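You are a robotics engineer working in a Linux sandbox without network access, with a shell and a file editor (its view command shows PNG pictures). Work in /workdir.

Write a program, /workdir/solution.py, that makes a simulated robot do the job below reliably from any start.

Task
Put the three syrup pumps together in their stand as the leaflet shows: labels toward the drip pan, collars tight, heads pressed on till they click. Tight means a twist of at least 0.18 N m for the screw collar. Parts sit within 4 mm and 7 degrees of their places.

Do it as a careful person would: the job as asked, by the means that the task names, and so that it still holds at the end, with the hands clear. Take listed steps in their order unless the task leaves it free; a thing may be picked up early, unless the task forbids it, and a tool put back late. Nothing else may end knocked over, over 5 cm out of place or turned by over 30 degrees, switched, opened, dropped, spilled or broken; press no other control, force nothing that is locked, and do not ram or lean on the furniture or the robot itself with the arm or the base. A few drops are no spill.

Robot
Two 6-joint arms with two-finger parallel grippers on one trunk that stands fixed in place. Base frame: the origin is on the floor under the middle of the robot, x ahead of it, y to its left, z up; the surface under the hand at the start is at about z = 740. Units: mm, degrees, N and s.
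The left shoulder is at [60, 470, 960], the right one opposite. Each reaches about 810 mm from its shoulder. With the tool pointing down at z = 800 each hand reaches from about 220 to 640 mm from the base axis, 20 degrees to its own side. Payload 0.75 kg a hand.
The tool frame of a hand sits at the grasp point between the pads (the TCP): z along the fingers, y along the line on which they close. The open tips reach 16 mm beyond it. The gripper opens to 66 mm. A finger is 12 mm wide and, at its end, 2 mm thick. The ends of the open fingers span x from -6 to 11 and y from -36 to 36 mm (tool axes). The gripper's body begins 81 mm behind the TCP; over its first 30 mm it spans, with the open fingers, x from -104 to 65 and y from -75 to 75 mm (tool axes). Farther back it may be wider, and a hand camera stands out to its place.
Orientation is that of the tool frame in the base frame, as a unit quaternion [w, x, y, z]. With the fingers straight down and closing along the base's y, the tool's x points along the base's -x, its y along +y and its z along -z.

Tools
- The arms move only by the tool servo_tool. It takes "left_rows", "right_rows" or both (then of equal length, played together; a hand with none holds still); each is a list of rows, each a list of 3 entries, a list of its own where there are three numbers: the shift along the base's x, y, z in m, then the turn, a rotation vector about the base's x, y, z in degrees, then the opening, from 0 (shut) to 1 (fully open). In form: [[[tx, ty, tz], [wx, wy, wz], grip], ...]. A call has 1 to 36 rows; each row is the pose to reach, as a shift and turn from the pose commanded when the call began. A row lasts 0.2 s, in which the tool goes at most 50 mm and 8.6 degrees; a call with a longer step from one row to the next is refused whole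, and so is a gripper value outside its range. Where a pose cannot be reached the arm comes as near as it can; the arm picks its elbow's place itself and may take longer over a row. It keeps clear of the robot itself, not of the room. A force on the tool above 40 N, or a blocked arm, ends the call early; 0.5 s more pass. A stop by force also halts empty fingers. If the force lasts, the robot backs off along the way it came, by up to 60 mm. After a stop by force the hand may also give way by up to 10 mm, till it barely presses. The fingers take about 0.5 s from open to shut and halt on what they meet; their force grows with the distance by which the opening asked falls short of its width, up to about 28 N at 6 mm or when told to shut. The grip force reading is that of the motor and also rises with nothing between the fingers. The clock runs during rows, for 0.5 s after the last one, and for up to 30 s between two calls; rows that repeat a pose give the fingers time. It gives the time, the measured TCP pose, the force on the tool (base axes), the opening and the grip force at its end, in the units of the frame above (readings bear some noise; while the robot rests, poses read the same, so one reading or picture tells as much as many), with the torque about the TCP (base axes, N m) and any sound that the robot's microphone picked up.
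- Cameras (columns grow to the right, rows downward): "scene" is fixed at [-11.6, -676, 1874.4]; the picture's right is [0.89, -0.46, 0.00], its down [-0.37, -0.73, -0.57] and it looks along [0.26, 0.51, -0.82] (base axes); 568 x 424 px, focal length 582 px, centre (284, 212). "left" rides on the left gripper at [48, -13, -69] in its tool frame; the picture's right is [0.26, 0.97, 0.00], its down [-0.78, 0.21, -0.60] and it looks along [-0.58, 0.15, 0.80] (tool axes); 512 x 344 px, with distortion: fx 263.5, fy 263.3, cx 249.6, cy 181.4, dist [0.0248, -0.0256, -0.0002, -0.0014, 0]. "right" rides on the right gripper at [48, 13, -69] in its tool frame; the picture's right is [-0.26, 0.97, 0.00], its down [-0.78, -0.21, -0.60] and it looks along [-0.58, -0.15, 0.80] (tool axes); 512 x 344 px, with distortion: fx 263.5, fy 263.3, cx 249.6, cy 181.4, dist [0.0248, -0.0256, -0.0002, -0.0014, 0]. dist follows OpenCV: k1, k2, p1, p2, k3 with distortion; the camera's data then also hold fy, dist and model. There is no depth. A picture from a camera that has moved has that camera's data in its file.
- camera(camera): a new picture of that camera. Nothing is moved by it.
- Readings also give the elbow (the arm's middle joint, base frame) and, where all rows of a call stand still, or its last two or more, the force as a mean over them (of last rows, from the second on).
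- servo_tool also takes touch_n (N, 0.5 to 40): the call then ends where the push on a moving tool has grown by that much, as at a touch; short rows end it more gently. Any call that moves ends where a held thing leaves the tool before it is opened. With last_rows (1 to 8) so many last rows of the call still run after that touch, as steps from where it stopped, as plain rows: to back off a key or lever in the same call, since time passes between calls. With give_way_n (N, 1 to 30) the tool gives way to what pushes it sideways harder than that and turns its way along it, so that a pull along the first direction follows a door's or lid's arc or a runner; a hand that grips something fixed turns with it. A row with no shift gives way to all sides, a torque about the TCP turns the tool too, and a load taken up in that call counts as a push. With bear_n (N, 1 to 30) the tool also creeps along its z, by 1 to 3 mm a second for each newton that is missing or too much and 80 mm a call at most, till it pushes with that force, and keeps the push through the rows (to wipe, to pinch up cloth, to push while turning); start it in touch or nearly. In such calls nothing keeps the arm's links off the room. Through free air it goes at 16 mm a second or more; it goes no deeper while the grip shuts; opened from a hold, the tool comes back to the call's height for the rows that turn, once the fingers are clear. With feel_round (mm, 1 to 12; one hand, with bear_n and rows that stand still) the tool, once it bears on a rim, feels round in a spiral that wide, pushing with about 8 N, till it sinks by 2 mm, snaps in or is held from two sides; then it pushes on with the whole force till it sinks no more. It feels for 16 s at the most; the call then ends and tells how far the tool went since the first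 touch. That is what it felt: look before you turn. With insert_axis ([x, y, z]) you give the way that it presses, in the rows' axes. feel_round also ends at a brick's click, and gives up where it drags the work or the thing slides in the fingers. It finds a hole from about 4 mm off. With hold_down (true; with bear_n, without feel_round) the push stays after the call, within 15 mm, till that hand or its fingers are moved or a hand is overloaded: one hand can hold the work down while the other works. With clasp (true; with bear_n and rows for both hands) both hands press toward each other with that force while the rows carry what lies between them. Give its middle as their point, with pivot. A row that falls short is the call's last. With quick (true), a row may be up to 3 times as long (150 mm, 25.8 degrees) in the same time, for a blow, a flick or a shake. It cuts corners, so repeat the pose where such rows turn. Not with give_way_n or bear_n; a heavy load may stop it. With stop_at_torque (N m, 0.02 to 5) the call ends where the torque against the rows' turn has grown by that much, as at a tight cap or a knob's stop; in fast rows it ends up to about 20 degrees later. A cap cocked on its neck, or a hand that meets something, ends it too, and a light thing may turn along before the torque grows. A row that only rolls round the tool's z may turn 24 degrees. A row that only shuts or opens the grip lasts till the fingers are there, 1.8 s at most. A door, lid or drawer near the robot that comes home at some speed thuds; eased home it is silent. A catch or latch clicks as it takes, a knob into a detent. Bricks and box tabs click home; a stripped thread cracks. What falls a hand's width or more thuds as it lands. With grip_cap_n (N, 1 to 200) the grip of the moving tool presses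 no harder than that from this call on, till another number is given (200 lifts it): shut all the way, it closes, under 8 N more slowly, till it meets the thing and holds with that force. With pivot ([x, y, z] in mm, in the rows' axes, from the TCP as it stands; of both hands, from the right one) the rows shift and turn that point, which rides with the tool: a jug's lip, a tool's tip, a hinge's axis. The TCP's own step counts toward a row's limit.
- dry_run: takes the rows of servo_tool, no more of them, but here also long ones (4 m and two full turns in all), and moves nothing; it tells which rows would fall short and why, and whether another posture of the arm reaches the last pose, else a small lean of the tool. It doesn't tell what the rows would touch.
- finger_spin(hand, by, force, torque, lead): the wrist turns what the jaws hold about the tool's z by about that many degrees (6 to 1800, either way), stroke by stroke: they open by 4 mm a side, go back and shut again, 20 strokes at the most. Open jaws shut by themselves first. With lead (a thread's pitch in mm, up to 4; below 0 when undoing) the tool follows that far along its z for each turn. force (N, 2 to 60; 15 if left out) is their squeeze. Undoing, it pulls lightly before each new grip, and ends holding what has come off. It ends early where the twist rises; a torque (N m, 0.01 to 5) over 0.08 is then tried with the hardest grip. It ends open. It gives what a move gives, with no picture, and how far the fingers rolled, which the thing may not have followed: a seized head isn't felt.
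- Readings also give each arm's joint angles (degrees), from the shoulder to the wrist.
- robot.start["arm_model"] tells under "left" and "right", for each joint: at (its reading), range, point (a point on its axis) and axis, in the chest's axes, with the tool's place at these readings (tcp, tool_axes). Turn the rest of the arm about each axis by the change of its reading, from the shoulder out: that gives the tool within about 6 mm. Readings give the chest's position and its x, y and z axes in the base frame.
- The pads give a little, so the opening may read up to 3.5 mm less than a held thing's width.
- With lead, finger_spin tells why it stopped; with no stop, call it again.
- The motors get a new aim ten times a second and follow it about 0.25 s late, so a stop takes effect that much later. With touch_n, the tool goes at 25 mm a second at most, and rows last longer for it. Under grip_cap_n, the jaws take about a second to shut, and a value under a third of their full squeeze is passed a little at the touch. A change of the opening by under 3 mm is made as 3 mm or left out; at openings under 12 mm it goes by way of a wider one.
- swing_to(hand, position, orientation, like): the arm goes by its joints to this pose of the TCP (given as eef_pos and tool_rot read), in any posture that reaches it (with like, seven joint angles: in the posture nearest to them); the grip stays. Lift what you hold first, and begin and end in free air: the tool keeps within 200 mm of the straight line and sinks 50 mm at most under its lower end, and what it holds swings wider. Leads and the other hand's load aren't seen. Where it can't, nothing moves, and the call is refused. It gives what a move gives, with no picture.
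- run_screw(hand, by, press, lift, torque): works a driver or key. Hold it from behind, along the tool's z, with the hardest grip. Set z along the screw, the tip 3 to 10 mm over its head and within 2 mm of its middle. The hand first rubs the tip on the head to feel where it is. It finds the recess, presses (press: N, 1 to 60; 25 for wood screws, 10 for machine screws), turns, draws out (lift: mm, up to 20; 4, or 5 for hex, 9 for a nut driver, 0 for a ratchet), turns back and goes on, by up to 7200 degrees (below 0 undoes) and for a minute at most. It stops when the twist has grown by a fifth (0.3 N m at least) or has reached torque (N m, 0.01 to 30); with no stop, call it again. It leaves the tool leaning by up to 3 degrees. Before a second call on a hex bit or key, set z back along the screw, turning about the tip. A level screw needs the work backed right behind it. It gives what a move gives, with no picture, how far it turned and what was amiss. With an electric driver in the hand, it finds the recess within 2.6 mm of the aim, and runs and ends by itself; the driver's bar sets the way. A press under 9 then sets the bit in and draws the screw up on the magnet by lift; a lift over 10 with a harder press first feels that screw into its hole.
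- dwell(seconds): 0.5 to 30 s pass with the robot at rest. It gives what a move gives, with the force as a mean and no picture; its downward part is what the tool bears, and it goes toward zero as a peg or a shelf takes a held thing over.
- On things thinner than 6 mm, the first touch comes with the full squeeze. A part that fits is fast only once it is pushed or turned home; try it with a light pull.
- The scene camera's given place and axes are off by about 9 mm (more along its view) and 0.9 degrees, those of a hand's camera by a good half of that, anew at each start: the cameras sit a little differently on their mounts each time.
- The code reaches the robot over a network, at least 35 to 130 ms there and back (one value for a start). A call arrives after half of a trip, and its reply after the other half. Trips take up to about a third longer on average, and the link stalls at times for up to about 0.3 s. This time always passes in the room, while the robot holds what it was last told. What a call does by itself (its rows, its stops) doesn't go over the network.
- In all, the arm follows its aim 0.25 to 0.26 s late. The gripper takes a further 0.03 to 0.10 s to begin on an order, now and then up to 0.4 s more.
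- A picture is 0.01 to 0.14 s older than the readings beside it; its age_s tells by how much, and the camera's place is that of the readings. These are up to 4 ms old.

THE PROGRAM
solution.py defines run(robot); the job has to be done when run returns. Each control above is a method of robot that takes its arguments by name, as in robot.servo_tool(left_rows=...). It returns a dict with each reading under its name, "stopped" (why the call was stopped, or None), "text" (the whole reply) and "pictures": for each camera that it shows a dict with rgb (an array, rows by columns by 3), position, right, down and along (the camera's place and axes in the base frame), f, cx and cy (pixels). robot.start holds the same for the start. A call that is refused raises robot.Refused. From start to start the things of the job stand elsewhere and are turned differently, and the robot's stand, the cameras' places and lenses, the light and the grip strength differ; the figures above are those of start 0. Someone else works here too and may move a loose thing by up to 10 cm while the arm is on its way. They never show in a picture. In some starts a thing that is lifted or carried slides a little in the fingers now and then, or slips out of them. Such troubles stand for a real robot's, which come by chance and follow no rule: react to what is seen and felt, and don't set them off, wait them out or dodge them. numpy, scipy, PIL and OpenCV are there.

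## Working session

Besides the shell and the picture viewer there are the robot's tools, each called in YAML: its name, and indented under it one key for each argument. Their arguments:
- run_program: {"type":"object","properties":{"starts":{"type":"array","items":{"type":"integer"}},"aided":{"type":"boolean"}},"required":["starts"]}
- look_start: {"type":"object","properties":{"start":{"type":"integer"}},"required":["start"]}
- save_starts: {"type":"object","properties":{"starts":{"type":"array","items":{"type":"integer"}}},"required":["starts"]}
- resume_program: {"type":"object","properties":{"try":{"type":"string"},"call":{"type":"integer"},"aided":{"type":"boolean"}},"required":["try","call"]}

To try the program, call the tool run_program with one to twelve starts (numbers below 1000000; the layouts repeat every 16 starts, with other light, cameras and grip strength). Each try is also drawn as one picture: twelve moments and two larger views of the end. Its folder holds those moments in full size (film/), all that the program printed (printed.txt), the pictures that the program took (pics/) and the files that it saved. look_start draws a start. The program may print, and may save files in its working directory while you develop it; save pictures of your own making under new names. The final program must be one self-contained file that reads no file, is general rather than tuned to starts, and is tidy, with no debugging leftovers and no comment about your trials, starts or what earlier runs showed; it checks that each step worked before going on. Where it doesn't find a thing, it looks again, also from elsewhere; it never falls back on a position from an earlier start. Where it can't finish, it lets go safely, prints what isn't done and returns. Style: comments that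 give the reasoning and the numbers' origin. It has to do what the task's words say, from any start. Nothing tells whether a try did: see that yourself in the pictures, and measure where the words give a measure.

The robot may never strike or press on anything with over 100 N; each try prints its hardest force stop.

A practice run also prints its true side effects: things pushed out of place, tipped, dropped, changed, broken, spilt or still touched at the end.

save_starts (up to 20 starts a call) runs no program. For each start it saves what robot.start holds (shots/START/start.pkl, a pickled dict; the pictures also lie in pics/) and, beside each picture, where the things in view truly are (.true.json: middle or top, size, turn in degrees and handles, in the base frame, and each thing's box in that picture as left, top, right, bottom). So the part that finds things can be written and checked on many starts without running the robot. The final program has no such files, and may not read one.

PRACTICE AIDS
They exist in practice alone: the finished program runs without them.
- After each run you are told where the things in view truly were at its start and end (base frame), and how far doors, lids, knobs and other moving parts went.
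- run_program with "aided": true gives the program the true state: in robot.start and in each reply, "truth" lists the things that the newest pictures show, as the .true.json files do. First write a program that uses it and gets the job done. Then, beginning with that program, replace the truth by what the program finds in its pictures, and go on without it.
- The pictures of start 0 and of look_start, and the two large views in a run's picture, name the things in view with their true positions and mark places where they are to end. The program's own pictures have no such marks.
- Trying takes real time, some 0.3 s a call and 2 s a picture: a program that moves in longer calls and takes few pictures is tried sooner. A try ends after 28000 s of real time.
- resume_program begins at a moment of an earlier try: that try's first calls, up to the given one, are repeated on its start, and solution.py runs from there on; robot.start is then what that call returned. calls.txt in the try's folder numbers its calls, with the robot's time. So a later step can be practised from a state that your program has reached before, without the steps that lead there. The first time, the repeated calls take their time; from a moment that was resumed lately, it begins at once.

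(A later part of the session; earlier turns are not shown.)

```bash
cd /workdir/dev; cat src/45_find.py src/50_arm.py src/60_plan.py src/70_move.py
```

```text
# --------------------------------------------------------------------------------------
# Finding things whose place is not known
# --------------------------------------------------------------------------------------
def resting(kind, *turns):
    """The pose of a thing that lies on the plane z = 0 after turns about x, y and z."""
    T = np.eye(4)
    for axis, degrees in turns:
        T = T @ spin(axis, degrees)
    return raised(T, -app(T, SHAPES[kind].skin)[:, 2].min())


# Upright first. A pump lies on its flange and the end of its tube, a head on its side and its spout.
RESTS = {kind: [np.eye(4)] for kind in SHAPES}
RESTS['bottle'] += [resting('bottle', (0, 90))]
RESTS['pump'] = [resting('pump', (0, 83))]
RESTS['collar'] += [resting('collar', (0, 90)), resting('collar', (0, 180))]
RESTS['head'] += [resting('head', (1, 90), (2, 11)), resting('head', (1, -90), (2, -11)), resting('head', (1, 180))]
PERIODS = {'stand': 360, 'head': 360, 'pump': 360}      # the others look the same after half a turn

# Colours against the board's, as logarithms: brightness, green over red, blue over red.
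DARK, PALE = (-1.15, .05, .28), (.05, .09, .37)
COLOURS = {'head': DARK, 'grate': DARK, 'collar': PALE, 'pan': PALE, 'pump': PALE, 'rack': PALE,
           'stand': (-1., .19, .6), 'honey': (-.7, -.44, -1.3), 'mustard': (-.36, -.04, -1.), 'molasses': (-1.4, -.26, -.38)}
COLOUR_SPREAD = (.6, .2, .35)


class Search:
    """Looks for things in some views of a patch of the table.

    Each view is laid flat on planes at many heights. On the plane at an edge's true height
    all views agree on it, and there a thing's level edges can be matched at every place and turn.
    """
    CELL, STEP = 2., 4.

    def __init__(self, world, views, low, high):
        self.world, self.views = world, [(view, world.camera(view)) for view in views]
        self.low, self.size = np.array(low), tuple(int(n) for n in np.subtract(high, low) / self.CELL)
        self.layers = {}

    def layer(self, level):
        if level not in self.layers:
            plane = np.c_[self.CELL * np.eye(4, 2), np.r_[self.low, TABLE + level * self.STEP, 1]]
            total, count = np.zeros(self.size[::-1] + (2,), np.float32), .7
            for view, camera in self.views:
                M = view.K @ inv(camera)[:3] @ plane
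                flat, free = (cv2.warpPerspective(image, M, self.size, flags=cv2.WARP_INVERSE_MAP | cv2.INTER_LINEAR)
                              for image in (view.logged, view.free))
                depth = M[2, 0] * np.arange(self.size[0]) + M[2, 1] * np.arange(self.size[1])[:, None] + M[2, 2]
                # Beyond half a metre a pixel is larger than a cell.
                weight = (free * (depth > 0) * np.clip((520 - depth) / 200, 0, 1)).astype(np.float32)
                total += edge_field(flat, .04) * weight[..., None]
                count = count + weight
            self.layers[level] = total / np.atleast_3d(count)
        return self.layers[level]

    def match(self, points, along):
        """How well edge points with these directions fit, for each place in the patch."""
        (w, h), score = self.size, np.zeros(self.size[::-1], np.float32)
        cells = np.round((points - TABLE * UP) / [self.CELL, self.CELL, self.STEP]).astype(int)
        for (i, j, level), way in zip(cells, -doubled(along) / len(points)):
            if abs(i) < w and abs(j) < h:
                part = self.layer(level)[max(j, 0):h + min(j, 0), max(i, 0):w + min(i, 0)]
                score[max(-j, 0):h - max(j, 0), max(-i, 0):w - max(i, 0)] += cv2.transform(part, way[None])
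        return score

    def guesses(self, kind, rest, heights):
        """The poses, resting so on one of these heights, at which the most edges show; best first."""
        shape, found = SHAPES[kind], []
        points, along, _ = shape.outline(app(inv(rest), app(rest, shape.middle) + 600 * UP))
        along = along @ rest[:3, :3].T
        level = np.flatnonzero(np.abs(along[:, 2]) < .5)
        level = level[np.linspace(0, len(level) - 1, min(len(level), 70)).astype(int)]
        # From one turn to the next the thing's ends move by two cells.
        turns = np.arange(0, PERIODS.get(kind, 180), np.degrees(2 * self.CELL / shape.reach))
        for height in heights:
            best, which = np.full(self.size[::-1], -1, np.float32), np.zeros(self.size[::-1])
            for turn in turns:
                T = upright(0, 0, height, turn)
                score = self.match(app(T @ rest, points[level]), unit(along[level, :2]) @ T[:2, :2].T)
                which[score > best] = turn
                best = np.maximum(best, score)
            for j, i in np.argwhere((best == cv2.dilate(best, np.ones((7, 7)))) & (best > .35 * best.max())):
                found.append((best[j, i], upright(*self.low + self.CELL * np.array([i, j]), height, which[j, i]) @ rest))
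        return [pose for _, pose in sorted(found, key=lambda guess: -guess[0])[:300]]

    def nearest(self, shape, pose):
        """Up to six views that show the thing, nearest first."""
        points = app(pose, shape.skin)
        distances = [norm(camera[:3, 3] - points.mean(0)) for _, camera in self.views]
        return [self.views[i] for i in np.argsort(distances) if distances[i] < 400 + shape.reach
                and self.views[i][0].shows(self.views[i][1], points).mean() > min(.3, 30 / shape.reach)][:6]

    def possible(self, thing, pose):
        """Whether a thing at this pose would rest on something, cut into nothing and have its colour."""
        name, shape = thing.name, thing.shape
        if name not in COLOURS:
            return True
        points = app(pose, shape.skin)
        column, gaps = np.vstack([points + UP * h for h in (0, 4, 8, 12)]), [np.inf]
        for other in self.world.in_place():
            if other.kind == thing.kind and norm(other.middle - app(pose, shape.middle)) < 24:
                return False    # that is the other one once more
            if other.kind != 'board' and norm(other.middle - points.mean(0)) < other.shape.reach + shape.reach + 5:
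                gaps += [other.shape.distance(app(inv(other.pose), column)).min(),
                         shape.distance(app(inv(pose) @ other.pose, other.shape.skin)).min()]
        foot = points[:, 2].min()
        if min(gaps) < -3 or foot < TABLE - 12 or (foot > BOARD + 9 and min(gaps) > 6):
            return False
        if name == 'stand' and len(self.world.load_of(thing)) > 1:
            return True
        inside, misfits = .3 * points.mean(0) + .7 * points, []
        for view, camera in self.nearest(shape, pose):
            shown = view.shows(camera, inside)
            if shown.any():
                red, green, blue = np.median(view.colours(camera, inside[shown]), 0) / self.world.wood[view.side] + .01
                tone = np.log([(red + green + blue) / 3, green / red, blue / red])
                misfits.append(norm((tone - COLOURS[name]) / COLOUR_SPREAD))
        # In some of the views another thing may stand in front.
        return len(misfits) > 0 and np.percentile(misfits, 30) < 1.2

    def fits(self, thing, pose, doubt, **options):
        """Fits to the nearest views, with what sits on the thing taken along."""
        load = [(other.shape, pose @ inv(thing.pose) @ other.pose) for other in self.world.load_of(thing)[1:]]
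        fits = [self.world.fit(view, thing.shape, pose, doubt, screens=load, **options)
                for view, _ in self.nearest(thing.shape, pose)]
        return [fit for fit in fits if fit.count]

    def confirm(self, thing, pose):
        """Fit a guess to the nearest views together; gives its grade and the pose."""
        world, shape = self.world, thing.shape
        doubt = np.repeat([3., min(np.degrees(6 / shape.reach), 10)], 3)
        for narrowing in (1, 1, .4, .1):
            fits = self.fits(thing, pose, doubt * narrowing)
            weight, pull = np.diag(doubt ** -2), np.zeros(6)
            for fit in fits:
                trust = np.linalg.inv(np.eye(6) + fit.weight @ fit.H @ world.P @ fit.H.T) * fit.share ** 2
                weight, pull = weight + trust @ fit.weight, pull + trust @ fit.pull
            pose = nudge(pose, np.linalg.solve(weight, pull))
        # A pose that hovers or is sunk in has probably taken one parallel edge for another.
        return joint_grade(fits) - .01 * np.clip(abs(self.hover(thing, pose)) - 6, 0, 10), pose

    def hover(self, thing, pose):
        """How high above the ground a thing at this pose would be; at the board's edge there is no telling."""
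        height, margin = self.world.ground(app(pose, thing.shape.middle))
        return (app(pose, thing.shape.skin)[:, 2].min() - height) * (margin > 12)

    def find(self, thing, heights):
        """The likeliest poses of a thing, each with its grade, best first."""
        found = []
        for rest in RESTS[thing.kind]:
            guesses = (pose for pose in self.guesses(thing.kind, rest, heights)
                       if self.hover(thing, pose) > -5 and self.possible(thing, pose))
            found += [self.confirm(thing, pose) for pose in itertools.islice(guesses, 8)]
        return sorted(found, key=lambda match: -match[0])


# --------------------------------------------------------------------------------------
# Moving a soft arm to within a fraction of a millimetre
# --------------------------------------------------------------------------------------
OPEN = 66.


class Arm:
    """Aims each joint past its target by what sag and friction will take away again."""
    STIFFNESS = np.radians([200, 285, 227, 60, 60, 20])     # N m per degree

    def __init__(self, robot, body):
        self.robot, self.body, self.side, self.links = robot, body, body.side, body.links
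        self.opening = OPEN
        self.held, self.grasp = None, 0.    # the thing in the fingers, and their opening as they took it
        self.parked = False
        self.take(robot.start)
        self.resume()

    def resume(self):
        """At the start and after a stop, the arm hangs at rest under its command."""
        self.aim = self.body.q + self.sag(self.body.q)      # the commanded pose, as joint angles
        self.way = np.zeros(6)                              # how each joint last moved
        self.bias = self.free_bias = np.zeros(6)            # the lag that no model explains: now, and in free air

    def take(self, reply):
        self.body.q = self.links.read(reply, self.side)
        self.width = reply[self.side + '_gripper_width']
        self.reply = reply

    @property
    def empty(self):
        """Whether the fingers have closed further than what they took would let them."""
        return self.width < self.grasp - min(4, .6 * self.grasp)

    def stretch(self, q):
        a, b = self.links.lengths[:2] * np.sin(np.radians([q[1] + self.links.crook, q[1] + q[2]]))
        return (a + b - 450) / 100

    def sag(self, q):
        return np.array([0, -.58, .1, 0, 0, 0]) * self.stretch(q) - [0, .8, .4, 0, 0, 0]

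    def friction(self, q):
        """Half of each joint's dead band, taken a little small so that a reversal never overshoots."""
        return .85 * np.array([.27, .77 + .16 * self.stretch(q), .3, .15, .08, .3])

    def follow(self, path, force=0., **options):
        """Run through joint angles, one to a row, and end pushing down with a force."""
        aims, last = [self.aim], self.body.q
        for i, q in enumerate(path):
            moving = np.abs(q - last) > .06
            self.way, last = np.where(moving, np.sign(q - last), self.way), np.where(moving, q, last)
            push = np.degrees(self.links.jacobian(q)[2]) * -1e-3 * np.ravel(force)[min(i, np.size(force) - 1)]
            aim = q + self.bias + self.sag(q) + self.friction(q) * self.way + push / self.STIFFNESS
            aims += self.rows(aims[-1], aim)
        # The robot solves for its joints anew only when 0.4 degrees or 1 mm are missing;
        # a last row that rolls by more than that makes it take up the whole aim.
        aims.insert(-1, aims[-1] - [0, 0, 0, 0, 0, .85 * (self.way[5] or 1)])
        aims = np.array(aims)
        while len(aims) > 1:
            # A call has 36 rows at most, and its turns are told from where it began, so they stay well under 180.
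            turns = [norm(self.step(aims[0], aim)[3:]) for aim in aims[1:37]]
            count = int(np.cumprod(np.less(turns, 120)).sum())
            self.send(aims[1:count + 1], **options)
            aims = aims[count:]

    def step(self, a, b):
        return gap(self.links.forward(b)[0], self.links.forward(a)[0])

    def rows(self, a, b):
        """The way between two aims in steps within a row's limits of 50 mm and 8.6 degrees."""
        step = self.step(a, b)
        if norm(step[:3]) < 44 and norm(step[3:]) < 7 and norm(b - a) < 30:
            return [b]
        return self.rows(a, (a + b) / 2) + self.rows((a + b) / 2, b)

    def send(self, aims, **options):
        steps = [self.step(self.aim, aim) for aim in aims]
        rows = [[(d[:3] / 1000).tolist(), d[3:].tolist(), self.opening / OPEN] for d in steps]
        try:
            self.take(self.robot.servo_tool(**{self.side + '_rows': rows}, **options))
        except self.robot.Refused as refusal:
            raise Trouble(str(refusal))
        self.aim = aims[-1]
        stopped = self.reply['stopped']
        if stopped and 'torque grew' not in stopped:
            self.resume()
            raise Trouble(stopped)

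    def set_fingers(self, opening, **options):
        self.opening = min(opening, OPEN)
        self.send([self.aim], **options)

    def relax(self):
        """Aim at the middle of each joint's dead band: the hand then stays put and presses on nothing."""
        self.way = np.zeros(6)
        self.follow([self.body.q])

    def roll(self, by, step, **options):
        """Turn the last joint alone, so many degrees to a row."""
        start, rows = self.aim, int(np.ceil(abs(by) / step))
        for aims in np.array_split(np.linspace(start, start + [0, 0, 0, 0, 0, by], rows + 1)[1:],
                                   int(max(rows / 36.1, abs(by) / 160)) + 1):
            self.send(aims, **options)
            if self.reply['stopped']:
                self.aim = np.r_[start[:5], self.body.q[5]]
                break

    def twist(self):
        """The torque of the last joint in N m, as the mean of some readings."""
        moments = [self.reply[self.side + '_moment']]
        moments += [self.robot.dwell(seconds=.5)[self.side + '_moment'] for _ in range(2)]
        return -np.mean(moments, 0) @ self.pose()[:3, 2]

    def pose(self):
        return self.body.tool()

    def glide(self, goal, pace=6., learn=True, **options):
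        """A straight move at `pace` mm a row, slowing at the end so that the joints do not swing on."""
        start = self.pose()
        d = gap(goal, start)
        rows = int(max(norm(d[:3]) / pace, norm(d[3:]) / 3)) + 1
        shares = np.sin(np.linspace(0, np.pi / 2, rows + rows // 2 + 1)[1:])
        path = self.body.solve(np.array([nudge(start, d * share) for share in shares]))
        self.follow(path, **options)
        if learn:
            self.learn(path[-1])

    def learn(self, wanted, free=False):
        """Aim off by the last miss. Near things it may be a touch, so there the push is kept to some 10 N."""
        # Each move ends 0.1 to 0.2 degrees astray by chance, so a small miss is only half believed.
        miss = wanted - self.body.q
        bias = self.bias + np.clip(miss, -2, 2) * np.where(np.abs(miss) > .35, .85, .5)
        self.free_bias = bias if free else self.free_bias
        self.bias = np.clip(bias, self.free_bias - .9, self.free_bias + .9)

    def settle(self, goal, within=1., points=np.zeros((1, 3)), tries=6):
        """Come down to a pose until some points that ride with the hand are within so many mm sideways.

        Each joint takes a short run-up the way it will go on, so its friction has no slack left.
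        """
        q = self.body.solve(goal)
        back = self.body.solve(raised(goal, 6)) - q
        back = np.sign(back + 1e-3) * np.maximum(np.abs(back), .35)
        bias, blocked = self.bias, 0
        for _ in range(tries):
            self.follow([q + back * share for share in (1, 1, .5, .15, 0)])
            self.learn(q)
            miss = app(goal, points) - app(self.pose(), points)
            if norm(miss[:, :2]).max() < within and np.abs(miss[:, 2]).max() < 2 and norm(gap(goal, self.pose())[3:]) < 1:
                return
            blocked += miss[:, 2].mean() < -2.5
            if blocked == 3:
                self.bias = bias
                return


# --------------------------------------------------------------------------------------
# Planning: what the arms reach, what the hands would touch, where to grip
# --------------------------------------------------------------------------------------
HIGH = 940.     # with the tool this high, the fingers pass over a finished bottle (892) by 30 mm


def as_balls(points):
    return np.pad(points, ((0, 0), (0, 1)))


def hand_balls(width):
    """The hand as balls (x, y, z, radius) in the tool frame."""
    corners = finger_sections(width)
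    fingers = [a + (b - a) * share for finger in corners for a, b in zip(finger, finger[1:]) for share in (0, .5)]
    fingers = np.vstack([np.vstack([c, (c[:2] + c[2:]) / 2]) for c in fingers])
    rail = lattice([-12, 12], np.linspace(-63, 63, 8), [-94], [15])
    cameras = np.vstack([lattice([54], [-13, 13], [-78], [14]), lattice([-88, -66], [-9, 9], [-118], [20])])
    wrist = [[0, 0, -125, 38], [0, 0, -165, 42], [0, 0, -200, 45]]
    return np.vstack([as_balls(fingers), rail, cameras, wrist])


FOREARM = lattice([0], [0], [-40, -80, -120, -160], [30])       # balls back from the wrist


def room(poses, balls, obstacles, far=40., table=True):
    """For each pose of the balls, the least distance to the obstacles or the table, up to `far`."""
    points = np.einsum('nij,bj->nbi', poses[:, :3, :3], balls[:, :3]) + poses[:, None, :3, 3]
    radii = np.broadcast_to(balls[:, 3], points.shape[:2])
    least = np.minimum(points[..., 2] - radii - (TABLE if table else 0), far)
    for shape, pose in obstacles:
        local = (points - pose[:3, 3]) @ pose[:3, :3]
        near = np.maximum(shape.low - local, local - shape.high).max(-1) - radii < far
        if near.any():
            least[near] = np.minimum(least[near], shape.distance(local[near]) - radii[near])
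    return least.min(1)


def strain(body, poses):
    """How awkward the arm is at each pose: about 0 at ease, infinite out of range.

    A nearly straight elbow or wrist turns the joints' friction into large errors of the hand.
    """
    q = body.solve(poses)
    bend = np.minimum(q[..., 2], q[..., 2] + body.offsets[2]) - body.links.crook
    spare = np.minimum(q - body.links.range[:, 0], body.links.range[:, 1] - q).min(-1)
    inside = (spare > 2.5) & (bend > 17) & (q[..., 2] < 160) & (q[..., 4] > 15) & (np.abs(q[..., 3]) < 100)
    cost = (np.maximum(55 - bend, 0) / 25) ** 2 + (np.maximum(40 - q[..., 4], 0) / 20) ** 2 + (q[..., 3] / 70) ** 2
    return np.where(inside, cost + (q[..., 5] / 200) ** 2 + (np.maximum(9 - spare, 0) / 4) ** 2, np.inf)


def effort(body, poses):
    """The strain, and the lean of the tool: an upright hand sees and places best."""
    return strain(body, poses) + ((180 - tilt_of(poses)) / 35) ** 2


class Grips:
    """Ways to hold a thing: the tool's pose in its frame, the width gripped, the opening beforehand."""

    def __init__(self, *spots):
        rows = [(frame(place) @ spin(1, sum(roll)) @ spin(2, yaw) @ spin(1, 180 - lean) @ frame(-PAD), width, cost)
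                for place, yaws, leans, width, cost, *roll in spots for yaw in yaws for lean in leans]
        self.holds, self.widths, self.costs = (np.array(column) for column in zip(*rows))
        self.openings = np.minimum(self.widths + 16, OPEN)

    def likeness(self, grip):
        """1 for the grips that put the fingers where this one does, falling to 0 some 25 degrees or 4 mm away."""
        apart = inv(self.holds[grip] @ frame(PAD)) @ self.holds @ frame(PAD)
        turned = np.degrees(np.arccos(np.minimum(np.abs(apart[:, 1, 1]), 1))) + tilt_of(apart)
        return np.exp(-(turned / 25) ** 2 - (norm(apart[:, :3, 3]) / 4) ** 2)


FETCH = 5       # the cost of a grip that serves to fetch a part, but not to fit it
AROUND = np.arange(0, 360, 15)
ALONG, ACROSS = (0, 180), (90, 270)     # the fingers close along the part's y, or across it
LEANS = (0, 10, 20, 28, 36, 44, -12)
ANY_LEAN = LEANS + (50, -28, -46, -54, -62, -76, -90, 62, 76, 90, 105, 120, 134, 180, -160, -136, -118)
# Each spot: where the pads go, the hand's turns and leans, the width there, a cost, and maybe a roll of the hand.
GRIPS = {
    'stand': Grips(*[((x, 30, 25), ACROSS, LEANS, 26, .3) for x in (-39, 39)],
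                   *[((x, 1.2, 25), ALONG, LEANS, 6, abs(x) / 39) for x in (-78, 0, 78)], ((0, 58.8, 25), ALONG, LEANS, 6, 1.5)),
    'rack': Grips(*[((x, 0, 82), ALONG, LEANS, 44, abs(x) / 60) for x in (-60, -25, 25, 60)]),
    # By the neck, or, to stand it up again, by the body near its centre of weight.
    'bottle': Grips(((0, 0, 81), AROUND, ANY_LEAN, 26, 0), ((0, 0, 50), ALONG + ACROSS, ANY_LEAN, 50, 2)),
    # Round the whole pan the rear finger would meet the bottles, so it is pinched by a wall.
    'pan': Grips(*[((x, y, 14), ALONG, LEANS, 2, abs(x) / 40) for x in (-35, 0, 35) for y in (-23, 23)]),
    'grate': Grips(((0, 0, 22), ALONG, LEANS, 11, 0), ((0, 0, 22), ACROSS, LEANS, 28, .5)),
    'pump': Grips(((0, 0, 89), AROUND, ANY_LEAN, 13.4, 0)),
    # The highest grips are for a part beside the board, whose edge would stop the fingertips.
    'collar': Grips(((0, 0, 11), AROUND, ANY_LEAN, 36, 0), ((0, 0, 7.5), AROUND[::2], ANY_LEAN, 36, 1),
                    ((0, 0, 18), AROUND[::2], ANY_LEAN, 36, 3)),
    # The fingers keep 55 degrees or more away from the spout; on a head that lies, one finger passes beside it.
    'head': Grips(((0, 0, 13), [a + b for a in ACROSS for b in range(-36, 37, 12)], ANY_LEAN, 24, 0),
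                  ((0, 0, 18.5), [a + b for a in ACROSS for b in (-24, 0, 24)], ANY_LEAN, 24, 3),
                  ((0, 0, 5.5), ALONG, (-136, -118, -105, -90, -76, -62, 76, 90, 105, 120, 134), 24, FETCH),
                  ((0, 0, 5.5), (12, 168), (-118, -90, -76, -62, 105, 120), 24, FETCH),
                  ((0, 0, 5.5), (192, 348), (-118, -105, 62, 76, 90, 120), 24, FETCH),
                  *[((0, -35, 17), ACROSS, ANY_LEAN, 5.4, FETCH, roll) for roll in range(-36, 37, 12)]),
}
# A head that is let go with this lean rights itself; it would fall over from about 43 degrees on.
RIGHTING = [resting('head', (1, lean)) for lean in (-27, 27)]


def come_to_rest(pose):
    """The pose that a thing takes after it is let go on the board."""
    return upright(*pose[:2, 3], BOARD, yaw_of(pose)) if 10 < tilt_of(pose) < 30 else pose


# --------------------------------------------------------------------------------------
# Getting about
# --------------------------------------------------------------------------------------
class Mover:
    def __init__(self, robot):
        self.robot = robot
        self.world = World(robot.start)
        self.arms = [Arm(robot, body) for body in self.world.bodies.values()]
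        self.stand, self.board = self.world.things[:2]

    def obstacles(self, but=()):
        easel = [] if self.board.lost else [(EASEL, self.board.pose @ EASEL_PLACE)]
        return [(thing.shape, thing.pose) for thing in self.world.in_place() if thing not in but] + easel

    def balls(self, arm):
        """The hand and what it holds."""
        balls = hand_balls(max(arm.width, arm.opening))
        if arm.held:
            balls = np.vstack([balls, as_balls(app(arm.held.pose, arm.held.shape.skin))])
        return balls

    def lifted(self, arm, pose, by):
        """Joint angles for a pose raised by so much, drawn in toward the shoulder if that is too far."""
        pose = raised(pose, by)
        wrist = app(pose, -UP * arm.links.lengths[2]) - arm.links.shoulder
        level = np.sqrt(max(.98 * arm.links.lengths[:2].sum() ** 2 - wrist[2] ** 2, 1))
        return arm.body.solve(shifted(pose, np.r_[wrist[:2] * min(level / norm(wrist[:2]) - 1, 0), 0]))

    def travel(self, arm, goal, floor=0.):
        for other in self.arms:
            if other is not arm:
                self.park(other)
        arm.parked = False
        self.go(arm, goal, floor)

    def park(self, arm):
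        """Out to its own side, high above everything."""
        if not arm.parked:
            self.go(arm, upright(330, arm.links.shoulder[1], 1030) @ spin(1, 180), HIGH)
            arm.parked = True

    def go(self, arm, goal, floor):
        """Up, across and down again, no higher than it takes to pass everything by 20 mm."""
        start, balls, obstacles = arm.pose(), self.balls(arm), self.obstacles()
        heights = np.array([start[2, 3], goal[2, 3]])
        enough = 20
        if norm(gap(goal, start) / [40, 40, 100, 20, 20, 20]) < 1:
            enough = min(20, room(np.array([start, goal]), balls, obstacles).min() - 1)
        for level in np.arange(max(heights.min(), floor), 1200, 15):
            rises = np.maximum(level - heights, 0)
            across = np.linspace(self.lifted(arm, start, rises[0]), self.lifted(arm, goal, rises[1]), 25)
            if room(np.array([arm.body.tool(q) for q in across]), balls, obstacles).min() >= enough:
                break
        way = np.array([arm.body.q] + [self.lifted(arm, start, h) for h in np.linspace(0, rises[0], 6)[1:]] +
                       list(across) + [self.lifted(arm, goal, h) for h in np.linspace(rises[1], 0, 6)[1:]])
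        poses = np.array([arm.links.forward(q)[0] for q in way])
        steps = np.array([gap(a, b) for a, b in zip(poses[1:], poses)])
        # On average 22 mm or 4.5 degrees to a row, starting and ending softly.
        clock = np.r_[0, np.cumsum(np.maximum(norm(steps[:, :3]) / 22, norm(steps[:, 3:]) / 4.5) + 1e-6)]
        ticks = clock[-1] * (1 - np.cos(np.linspace(0, np.pi, int(clock[-1]) + 4)[1:])) / 2
        arm.follow(np.array([np.interp(ticks, clock, joint) for joint in way.T]).T)
        arm.learn(way[-1], free=True)
```

```bash
cd /workdir/dev; cat src/72_look.py src/74_handle.py
```

```text
# --------------------------------------------------------------------------------------
# Looking
# --------------------------------------------------------------------------------------
FIELD = (200, -500), (740, 680)     # corners of the part of the table that the hands can reach


class Observer(Mover):
    def snap(self, arm):
        picture = self.robot.camera(camera=arm.side)['pictures'][arm.side]
        view = View(picture, arm.side, arm.links.inverse(camera_pose(picture) @ inv(arm.body.nominal)), arm.width)
        view.mask(arm.body.mount)
        return view

    def look(self, arm, thing):
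        """Take a picture, correct everything by it, and tell whether it shows a thing where it should be."""
        fit = self.world.see(self.snap(arm)).get(thing)
        return fit is not None and fit.good

    def vantage(self, arm, points, distance, earlier=(), along=None, floor=0.):
        """A pose from which the camera sees some points clear of the fingers: its cost, it, the line of sight.

        The line of sight is to differ from the earlier ones, and to run along a given one if there is one.
        """
        yaw, tilt, roll = lattice(AROUND, [-25, -12, 0, 15, 30, 42], [-15, 0, 15]).T
        poses = spin(2, yaw) @ spin(1, 180 - tilt) @ spin(0, roll)
        eyes = poses @ arm.body.mount
        sights = eyes[:, :3, :3] @ unit(np.array([0, -.22, 1]))     # 12 degrees off the middle, away from the fingers
        places = points.mean(0) - sights * distance
        poses[:, :3, 3] = places - eyes[:, :3, 3]
        cost = .5 * effort(arm.body, poses) + norm(arm.body.solve(poses) - arm.body.q) / 200
        cost += arm.parked + 5 * bool(arm.held)
        cost += sum(3 * np.exp(-(norm(sights - before) / .45) ** 2) for before in earlier)
        cost += 0 if along is None else 8 * norm(sights - along) ** 2
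        cost[poses[:, 2, 3] < floor] = np.inf
        obstacles, best = self.obstacles(), (np.inf, None, None)
        screens = [(shape, pose) for shape, pose in obstacles if shape.distance(app(inv(pose), points)).max() > 3]
        for i in np.argsort(cost):
            if cost[i] >= best[0]:
                break
            if room(poses[i, None], self.balls(arm), obstacles)[0] > 22:
                hidden = np.any([shape.hides(app(inv(pose), places[i]), app(inv(pose), points))
                                 for shape, pose in screens] + [np.zeros(len(points))], axis=0)
                best = min(best, (cost[i] + 6 * hidden.mean(), poses[i], sights[i]), key=lambda option: option[0])
        return best

    def face(self, points, distance, earlier, arms=None, **wishes):
        """Bring the handiest camera to a vantage; gives its arm, or None if there is no vantage."""
        options = [(*self.vantage(arm, points, distance, earlier[-3:], **wishes), arm) for arm in arms or self.arms]
        _, pose, sight, arm = min(options, key=lambda option: option[0])
        if pose is None:
            return None
        earlier.append(sight)
        self.travel(arm, pose, wishes.get('floor', 0))
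        return arm

    def inspect(self, thing, distance=150):
        """Whether close pictures from different sides show a thing about where it should be."""
        points = app(thing.pose, thing.shape.skin[::len(thing.shape.skin) // 30 + 1])
        points, earlier, views = points[points[:, 2] >= np.median(points[:, 2]) - 1], [], []
        # It may have been moved, so the fingertips stay 20 mm higher than it and all that it carries.
        floor = max(app(part.pose, part.shape.skin)[:, 2].max() for part in self.world.load_of(thing)) + TIP + 20
        for _ in range(3):
            arm = (self.face(points, distance + thing.shape.reach / 2, earlier, floor=floor) or
                   self.face(points, distance + 100 + thing.shape.reach / 2, earlier, floor=floor))
            if arm:
                views.append(self.snap(arm))
                self.world.see(views[-1], [other for other in self.world.known() if other not in self.world.load_of(thing)])
            if len(views) > 1 and self.world.measure(thing, views):
                return True
        return False

    def tour(self, targets, arms=None):
        """Pictures of these places from high above, where nothing unknown can be in the way."""
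        views, earlier = [], []
        for x, y in targets:
            for inward in (0, .1, .2):
                target = np.array([[x + (300 - x) * inward, y * (1 - inward), BOARD + 20]])
                arm = self.face(target, 280, earlier, arms, floor=HIGH, along=-UP * .4)
                if arm:
                    views.append(self.snap(arm))
                    break
        return views

    def overview(self, shift):
        """Both arms go over their halves in two rows, and both look at the middle."""
        return [view for arm, ys in zip(self.arms, ((10, 70, 220, 370, 520), (90, 30, -110, -240, -370)))
                for view in self.tour([(x + shift[0], y + shift[1]) for i, y in enumerate(ys)
                                       for x in (360, 560)[::(-1) ** i]], [arm])]

    def calibrate(self, views):
        """Find the stand in a single view; its many crisp edges then tell both arms' errors."""
        world, stand = self.world, self.stand
        for view in views[::3]:
            world.see_fingers(view)
        for view in views:
            view.mask(world.bodies[view.side].mount)
        for view in views:
            for pose in Search(world, [view], *FIELD).guesses('stand', np.eye(4), [BOARD])[:2]:
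                fit = world.fit(view, stand.shape, pose, [5, 5, 0, 0, 0, 3])
                if fit.grade > .93 and fit.seen == 1:
                    world.put(stand, pose, [20, 20, .2, .05, .05, 8])
                    stand.firm = True
                    for other in sorted(views, key=lambda other: other is not view):
                        world.see(other)
                    return True
        return False

    def survey(self):
        """Find everything, the large things first, and go over the table again for what is missing."""
        world, board, views = self.world, self.board, []
        for shift in ((0, 0), (40, -60), (-40, 60)):
            views += self.overview(shift)
            if self.stand.lost and not self.calibrate(views):
                continue
            if board.lost:
                pose = Search(world, views, *FIELD).guesses('board', np.eye(4), [BOARD])[0]
                world.put(board, upright(*pose[:2, 3], BOARD, wrap(yaw_of(pose), 180)), [4, 6, .2, .05, .05, 1])
                for view in views:
                    world.see(view, [board])
                points = app(board.pose, lattice(np.linspace(-130, 130, 8), np.linspace(-380, 380, 20), [0]))
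                for side in world.bodies:
                    shots = [(view, world.camera(view)) for view in views if view.side == side]
                    world.wood[side] = np.median(np.vstack([view.colours(camera, points[view.shows(camera, points)])
                                                            for view, camera in shots
                                                            if view.shows(camera, points).any()]), 0)
            for kinds in (('rack', 'pan', 'grate', 'bottle'), ('collar', 'head')):
                self.discover([t for t in world.things if t.lost and t.kind in kinds], views, FIELD, (TABLE, BOARD))
            if not any(thing.lost for thing in world.things):
                break
        return not board.lost

    def discover(self, things, views, patch, heights):
        """Search some views for lost things; what is not beyond doubt has to bear a close look."""
        world, search = self.world, Search(self.world, views, *patch)
        for thing in things:
            options = (match for match in search.find(thing, heights) if search.possible(thing, match[1]))
            for grade, pose in itertools.islice(options, 3):
                if grade < .66:
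                    break
                world.move(thing, pose)
                if grade > .9:
                    world.adopt(thing, [world.fit(view, thing.shape, pose, [2, 2, 2, .5, .5, 1], thing, believed=False)
                                        for view, _ in search.nearest(thing.shape, pose)])
                    break
                if self.inspect(thing):
                    break
                world.lose(thing)

    def seek(self, thing):
        """Find a thing again: round where it last was, since it is moved by 10 cm at most, then everywhere."""
        self.world.lose(thing)
        centre, heights = thing.middle[:2], (TABLE, BOARD)
        for turn in (0, 30):
            around = centre + spin(2, np.arange(0, 360, 60) + turn)[:, :2, 0] * (70 + 2 * turn)
            reach = 150 + thing.shape.reach + 2 * turn
            self.discover([thing], self.tour(np.clip(around, *FIELD)), (centre - reach, centre + reach), heights)
            heights = (TABLE, BOARD, BOARD + 10, BOARD + 23)    # it may have fallen on the stand or the grate
            if not thing.lost:
                return
        self.discover([thing], self.overview((0, 0)), FIELD, heights)

    def find_label(self, bottle):
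        """Look at one face after another till the label's is clear, and make that the bottle's front."""
        tried, earlier = np.zeros(4), []
        for _ in range(5):
            if np.diff(np.sort(bottle.faces))[-1] > 3.2:
                break
            options = []
            for face in range(4):
                T = bottle.pose @ spin(2, 90 * face)
                points = app(T, lattice([-16, 0, 16], [-29], [31, 42, 55]))
                along = unit(T[:3, 1] - UP * .9)
                cost = min(self.vantage(arm, points, 190, along=along)[0] for arm in self.arms)
                options.append((cost + 6 * tried[face] - np.clip(bottle.faces[face], -6, 1) * 1.5, face, points, along))
            _, face, points, along = min(options, key=lambda option: option[0])
            tried[face] += 1
            arm = self.face(points, 190, earlier, along=along)
            if arm:
                self.look(arm, bottle)
        front = bottle.faces.argmax()
        bottle.pose, bottle.faces = bottle.pose @ spin(2, 90 * front), np.roll(bottle.faces, -front)


# --------------------------------------------------------------------------------------
# Picking and placing
# --------------------------------------------------------------------------------------
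HOVER = 45.     # the hand comes down on a thing from this high
DETOUR = 5.     # what it costs to put a thing down on the way, against the efforts of the arms
# Where to try next when a part misses its opening, in units of its play there.
PECKS = np.array([(0, 0), (0, 0), (1.1, 0), (-1.1, 0), (0, 1.1), (0, -1.1), (1.7, 1.7), (-1.7, -1.7), (1.7, -1.7), (-1.7, 1.7)])
# Heights are in mm above the seat. For each part: the height at which it is clear of its base; its play;
# and its gates, each with the heights aimed at in turn and the ones that show it is through.
FITTINGS = {
    'bottle': (26, .9, {26: [(18, 21), (10, 13), (-3, 3.5)]}),      # the pocket's rim
    'pan': (6, 1., {}),                                             # see `corner`
    'grate': (16, 2.2, {16: [(8, 12), (-3, 3.5)]}),                 # the pan's rim
    'pump': (76, 1.2, {76: [(64, 70)], 13: [(3, 8), (-3, 4)]}),     # its tube, then its body enter the neck
    'collar': (39, .9, {8: [(-3, 3.2)]}),                           # over the stem, then onto the neck
    'head': (10.4, .7, {10.4: [(1.5, 8.8)]}),                       # onto the stem, down to the catch at 5
}


class Handler(Observer):
    def usable(self, arm, holds, openings, pose, rise, thing, extra=()):
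        """The cost of each hold with a thing at a pose, the hand coming down to it from `rise` above."""
        tools = pose @ holds
        cost = effort(arm.body, tools) + .5 * strain(arm.body, raised(tools, rise))
        cost[tilt_of(tools) < 120] = np.inf
        obstacles = self.obstacles(self.world.load_of(thing) if thing.kind == 'rack' else [thing]) + list(extra)
        q = arm.body.solve(tools)
        forearms = shifted(spin(2, q[:, 0]) @ spin(1, q[:, 1] + q[:, 2]), (tools @ [0, 0, -arm.links.lengths[2], 1])[:, :3])
        for opening in np.unique(openings):
            some = np.isfinite(cost) & (openings == opening)
            if some.any():
                gaps = np.min([room(raised(tools[some], h), hand_balls(opening), obstacles, 15) for h in (0, 20, 40)] +
                              [room(forearms[some], FOREARM, obstacles, 15)], 0)
                cost[some] += np.where(gaps > .5, np.exp(-gaps / 3) * 3, np.inf)
        return cost

    def usable_as_held(self, arm, pose, rise):
        return self.usable(arm, inv(arm.held.pose)[None], np.array([arm.width + 14]), pose, rise, arm.held)[0]

    def costs(self, thing, pose, rise=HOVER, extra=()):
        grips = GRIPS[thing.kind]
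        return np.array([self.usable(arm, grips.holds, grips.openings, pose, rise, thing, extra) for arm in self.arms])

    def free_poses(self, thing, rests, keep_off=()):
        """Poses on free parts of the board, for each rest and turn: one near the thing, one that both arms reach."""
        shape, poses = thing.shape, []
        spots = app(self.board.pose, lattice(np.linspace(-120, 120, 9), np.linspace(-360, 360, 25), [0]))
        obstacles = self.obstacles([thing, self.board]) + list(keep_off)
        reaches = np.array([norm((spots - arm.links.shoulder)[:, :2]) for arm in self.arms])
        near = norm(spots - app(self.world.where(thing), shape.middle)) + 2 * np.maximum(reaches.min(0) - 520, 0)
        outside = shape.skin[::len(shape.skin) // 40 + 1]
        for rest, turn in itertools.product(rests, AROUND[::2]):
            T = spin(2, turn) @ rest
            there = shifted(np.repeat(T[None], len(spots), 0), spots - app(T, shape.middle) * [1, 1, 0])
            corners = np.einsum('nij,bj->nbi', inv(self.board.pose) @ there, np.c_[outside, np.ones(len(outside))])
            gaps = room(raised(there, 5), as_balls(outside), obstacles, 35, table=False)
            free = (gaps > 16) & (np.abs(corners[..., :2]) < [146, 396]).all((1, 2))
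            crowding = np.where(free, 4 * (35 - gaps), np.inf)
            poses += [there[i] for i in {np.argmin(crowding + near), np.argmin(crowding + 2 * reaches.max(0))} if free[i]]
        return poses

    def lift_for(self, thing):
        return max(HOVER, FITTINGS[thing.kind][0] + 10) if thing.base else HOVER

    def plan(self, thing, goals, rise):
        """The next move toward one of some poses: cost, arm, grip, and a goal's index or a pose on the way.

        Where no one grip serves at both ends, the thing is put down once or twice and taken anew.
        """
        extra = GRIPS[thing.kind].costs
        taking = self.costs(thing, thing.squared, self.lift_for(thing)) + extra + thing.shunned
        ends = np.where(extra < FETCH, 1.5 * np.array([self.costs(thing, goal, rise) for goal in goals]), np.inf)
        targets = list(range(len(goals)))
        if (taking + ends).min() > 2 * DETOUR and np.isfinite(taking).any() and np.isfinite(ends).any():
            lying = raised(thing.pose, -app(thing.pose, thing.shape.skin)[:, 2].min())
            rests = [rest for rest in RESTS[thing.kind] if tilt_of(rest) < tilt_of(lying) - 45] or RESTS[thing.kind][:1]
            if 45 < tilt_of(lying) < 135:
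                rests = rests + [lying] + RIGHTING * (thing.kind == 'head')
            stops = self.free_poses(thing, rests + [lying] * (thing.kind == 'pump' and tilt_of(lying) < 45))
            there, onward = np.array([self.costs(thing, stop) for stop in stops]), ends.min(0)
            after = np.array([cost if come_to_rest(stop) is stop else self.costs(thing, come_to_rest(stop))
                              for stop, cost in zip(stops, there)])
            for _ in range(2 * len(stops[:1])):
                via = there + DETOUR + (after + extra + onward).min((1, 2), keepdims=True)
                onward = np.minimum(onward, via.min(0))
            ends, targets = np.concatenate([ends, via]) if stops else ends, targets + stops
        total = taking + ends
        i, side, grip = np.unravel_index(total.argmin(), total.shape)
        return total.min(), self.arms[side], grip, targets[i]

    def reach_for(self, arm, thing, hold, opening, within=1.2):
        """Bring the open fingers round a thing, looking at it twice on the way down; tells whether they got there."""
        wide = room(raised(thing.squared @ hold, HOVER)[None], hand_balls(OPEN), self.obstacles())[0] > 8
        arm.opening = OPEN if wide else opening
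        self.travel(arm, raised(thing.squared @ hold, HOVER))
        self.world.loosen(thing, .35 * thing.leeway)
        seen = self.look(arm, thing)
        if not seen and not thing.base:
            raise Trouble(f'the {thing.name} is not where it was')
        arm.opening = opening
        arm.glide(raised(thing.squared @ hold, 22))
        if not self.look(arm, thing) and not seen:
            raise Trouble(f'the {thing.name} is not where it was')
        arm.glide(raised(thing.squared @ hold, 6))
        arm.settle(thing.squared @ hold, within)
        arm.relax()
        # A fingertip that stands on the board's edge leaves the hand a little high, which does no harm.
        miss = gap(arm.pose(), thing.squared @ hold)
        return norm(miss[:2]) < 3.5 and -4 < miss[2] < 6

    def take(self, arm, thing, grip):
        grips = GRIPS[thing.kind]
        hold = grips.holds[grip]
        there = self.reach_for(arm, thing, hold, grips.openings[grip])
        if there:
            arm.set_fingers(0)
        # The pads give, so the opening reads a little less than the width.
        if not there or not -min(4, .6 * grips.widths[grip]) < arm.width - grips.widths[grip] < 4:
            thing.shunned = thing.shunned + 4 * grips.likeness(grip)
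            raise Trouble(f'the fingers did not close on the {thing.name}')
        in_hand = inv(arm.pose()) @ thing.squared
        in_hand[1, 3] -= app(in_hand, app(hold, PAD))[1]      # the fingers have centred it
        self.world.put(thing, in_hand, [.7, .4, .7, 1, 1, 1], arm.side)
        arm.held, arm.grasp = thing, arm.width

    def pick_up(self, arm, thing, grip):
        lift = self.lift_for(thing) - 15 * (not thing.base)
        self.take(arm, thing, grip)
        arm.glide(raised(arm.pose(), lift), 8)
        self.watch_load(arm)

    def watch_load(self, arm):
        """See how the held thing lies in the fingers; it may have slid or swung."""
        thing = arm.held
        if arm.empty:
            raise Trouble(f'the {thing.name} has slipped out')
        self.world.loosen(thing, .1 * thing.leeway)
        return self.world.see(self.snap(arm))

    def let_go(self, arm, base=None, seat=None):
        """Open the fingers without a jolt and draw them away upward."""
        thing = arm.held
        if seat is None:
            self.world.put(thing, self.world.where(thing), 2 * PLAY, base=base, hand=arm.body)
        else:
            self.world.put(thing, base.pose @ seat, 2 * PLAY, base=base)
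        arm.held = None
        arm.relax()
        arm.set_fingers(arm.width + 14)
        if thing.kind == 'head' and tilt_of(arm.pose()) < 150:
            arm.glide(arm.pose() @ frame(-20 * UP))     # a finger may be under the spout
        arm.glide(raised(arm.pose(), HOVER), 8)
        arm.opening = OPEN

    def tool_for(self, arm, pose):
        """Where the tool has to be for the held thing to have a pose."""
        tool = pose @ inv(arm.held.pose)
        q = arm.body.solve(tool)
        if norm(gap(arm.body.tool(q), tool)) > 2 or (np.abs(q - arm.links.range.mean(1)) > np.ptp(arm.links.range, axis=1) / 2).any():
            raise Trouble(f'the {arm.held.name} cannot be brought there as it is held')
        return tool

    def put_down(self, arm, pose):
        thing = arm.held
        self.travel(arm, self.tool_for(arm, raised(pose, 25)))
        self.watch_load(arm)
        arm.glide(self.tool_for(arm, raised(pose, 5)))
        arm.glide(self.tool_for(arm, raised(pose, -3)), 2., learn=False)
        self.let_go(arm)
        thing.pose = come_to_rest(thing.pose)
        if not self.inspect(thing):
            self.seek(thing)

    def put_aside(self, arm):
        """Put the held thing down anywhere that its hold allows, if need be just as it hangs."""
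        thing, there = arm.held, self.world.where(arm.held)
        for rests in (RESTS[thing.kind], [raised(there, -app(there, thing.shape.skin)[:, 2].min())]):
            poses = self.free_poses(thing, rests)
            costs = [self.usable_as_held(arm, pose, HOVER) + tilt_of(pose) / 20 for pose in poses]
            if np.isfinite(costs).any():
                return self.put_down(arm, poses[np.argmin(costs)])
        raise Trouble(f'there is no place to put the {thing.name}')

    def insert(self, arm, base, seat):
        """Lower the held thing through its gates to a seat on a base.

        The arm is too soft to feel a touch, but a part that is in line sinks past a gate, and one that
        is not stays on top. That one is lifted, looked at, and tried a little to one side.
        """
        thing, world = arm.held, self.world
        clear, play, gates = FITTINGS[thing.kind]

        def tool(height, aside=(0, 0)):
            return self.tool_for(arm, base.pose @ seat @ frame((*aside, height)))

        def sinks(aim, aside):
            arm.glide(tool(aim, aside), 3.5, learn=False)
            return self.height(thing, base, seat)

        self.travel(arm, tool(clear + 20))
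        world.loosen(self.stand, [.7, .7, 0, 0, 0, .3])
        fits = self.watch_load(arm)
        if thing.kind == 'head' and not (base in fits and fits[base].count > 30):
            # Seen from above, the head hides the stem, so the hand steps back to show it.
            self.travel(arm, shifted(tool(clear + 35), -35 * unit(arm.pose()[:3, 0] * [1, 1, 0])))
            self.watch_load(arm)
            self.travel(arm, tool(clear + 20))
        if self.stand.misses:
            raise Trouble('the stand is not where it was')
        if thing.kind == 'pan':
            return self.corner(arm, base.pose @ seat)
        # A square part has to clear its opening at all four corners.
        corners = lattice([-1, 1], [-1, 1], [0]) * thing.shape.high * (thing.kind in ('bottle', 'grate'))
        for gate, stages in gates.items():
            for i, aside in enumerate(PECKS * play):
                if i or gate == max(gates):
                    arm.glide(tool(gate + 8))
                    self.watch_load(arm)
                    if thing.misses > 1:
                        raise Trouble(f'the {thing.name} has shifted in the fingers')
                    arm.settle(tool(gate + 3, aside), min(play, 1.2), app(thing.pose, corners + UP * (max(gates) - gate)))
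                if all(sinks(aim, aside) < through for aim, through in stages):
                    break
            else:
                raise Trouble(f'the {thing.name} does not go in')

    def corner(self, arm, goal):
        """The pan hinges in the pinch and its ends are out of sight, so it cannot be lined up to a millimetre.

        One corner is dipped well inside the frame and drawn into the frame's corner; then the rest drops in.
        """
        x, y, _ = app(inv(arm.held.pose), PAD)
        side = np.array([np.sign(x + 5), np.sign(y), 1])
        corner = side * SHAPES['pan'].high * [1, 1, 0]
        # The other two sides then lie about as high as the frame.
        dipped = frame(corner, rot([-5 * side[1], 1.2 * side[0], 0])) @ frame(-corner)

        def tool(place, lean):
            return self.tool_for(arm, goal @ frame(side * place) @ lean)

        arm.glide(tool((-6, -5, 15), dipped))
        arm.settle(tool((-6, -5, 9), dipped), 1.5)
        for place in ((-6, -5, -2), (-6, 4, -2), (5, 4, -2)):
            arm.glide(tool(place, dipped), 2.5, learn=False)
        for place in ((4, 3, -3), (0, 0, -2)):
            arm.glide(tool(place, np.eye(4)), 1.5, learn=False)

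    def height(self, thing, base, seat):
        return (inv(base.pose @ seat) @ self.world.where(thing))[2, 3]
```

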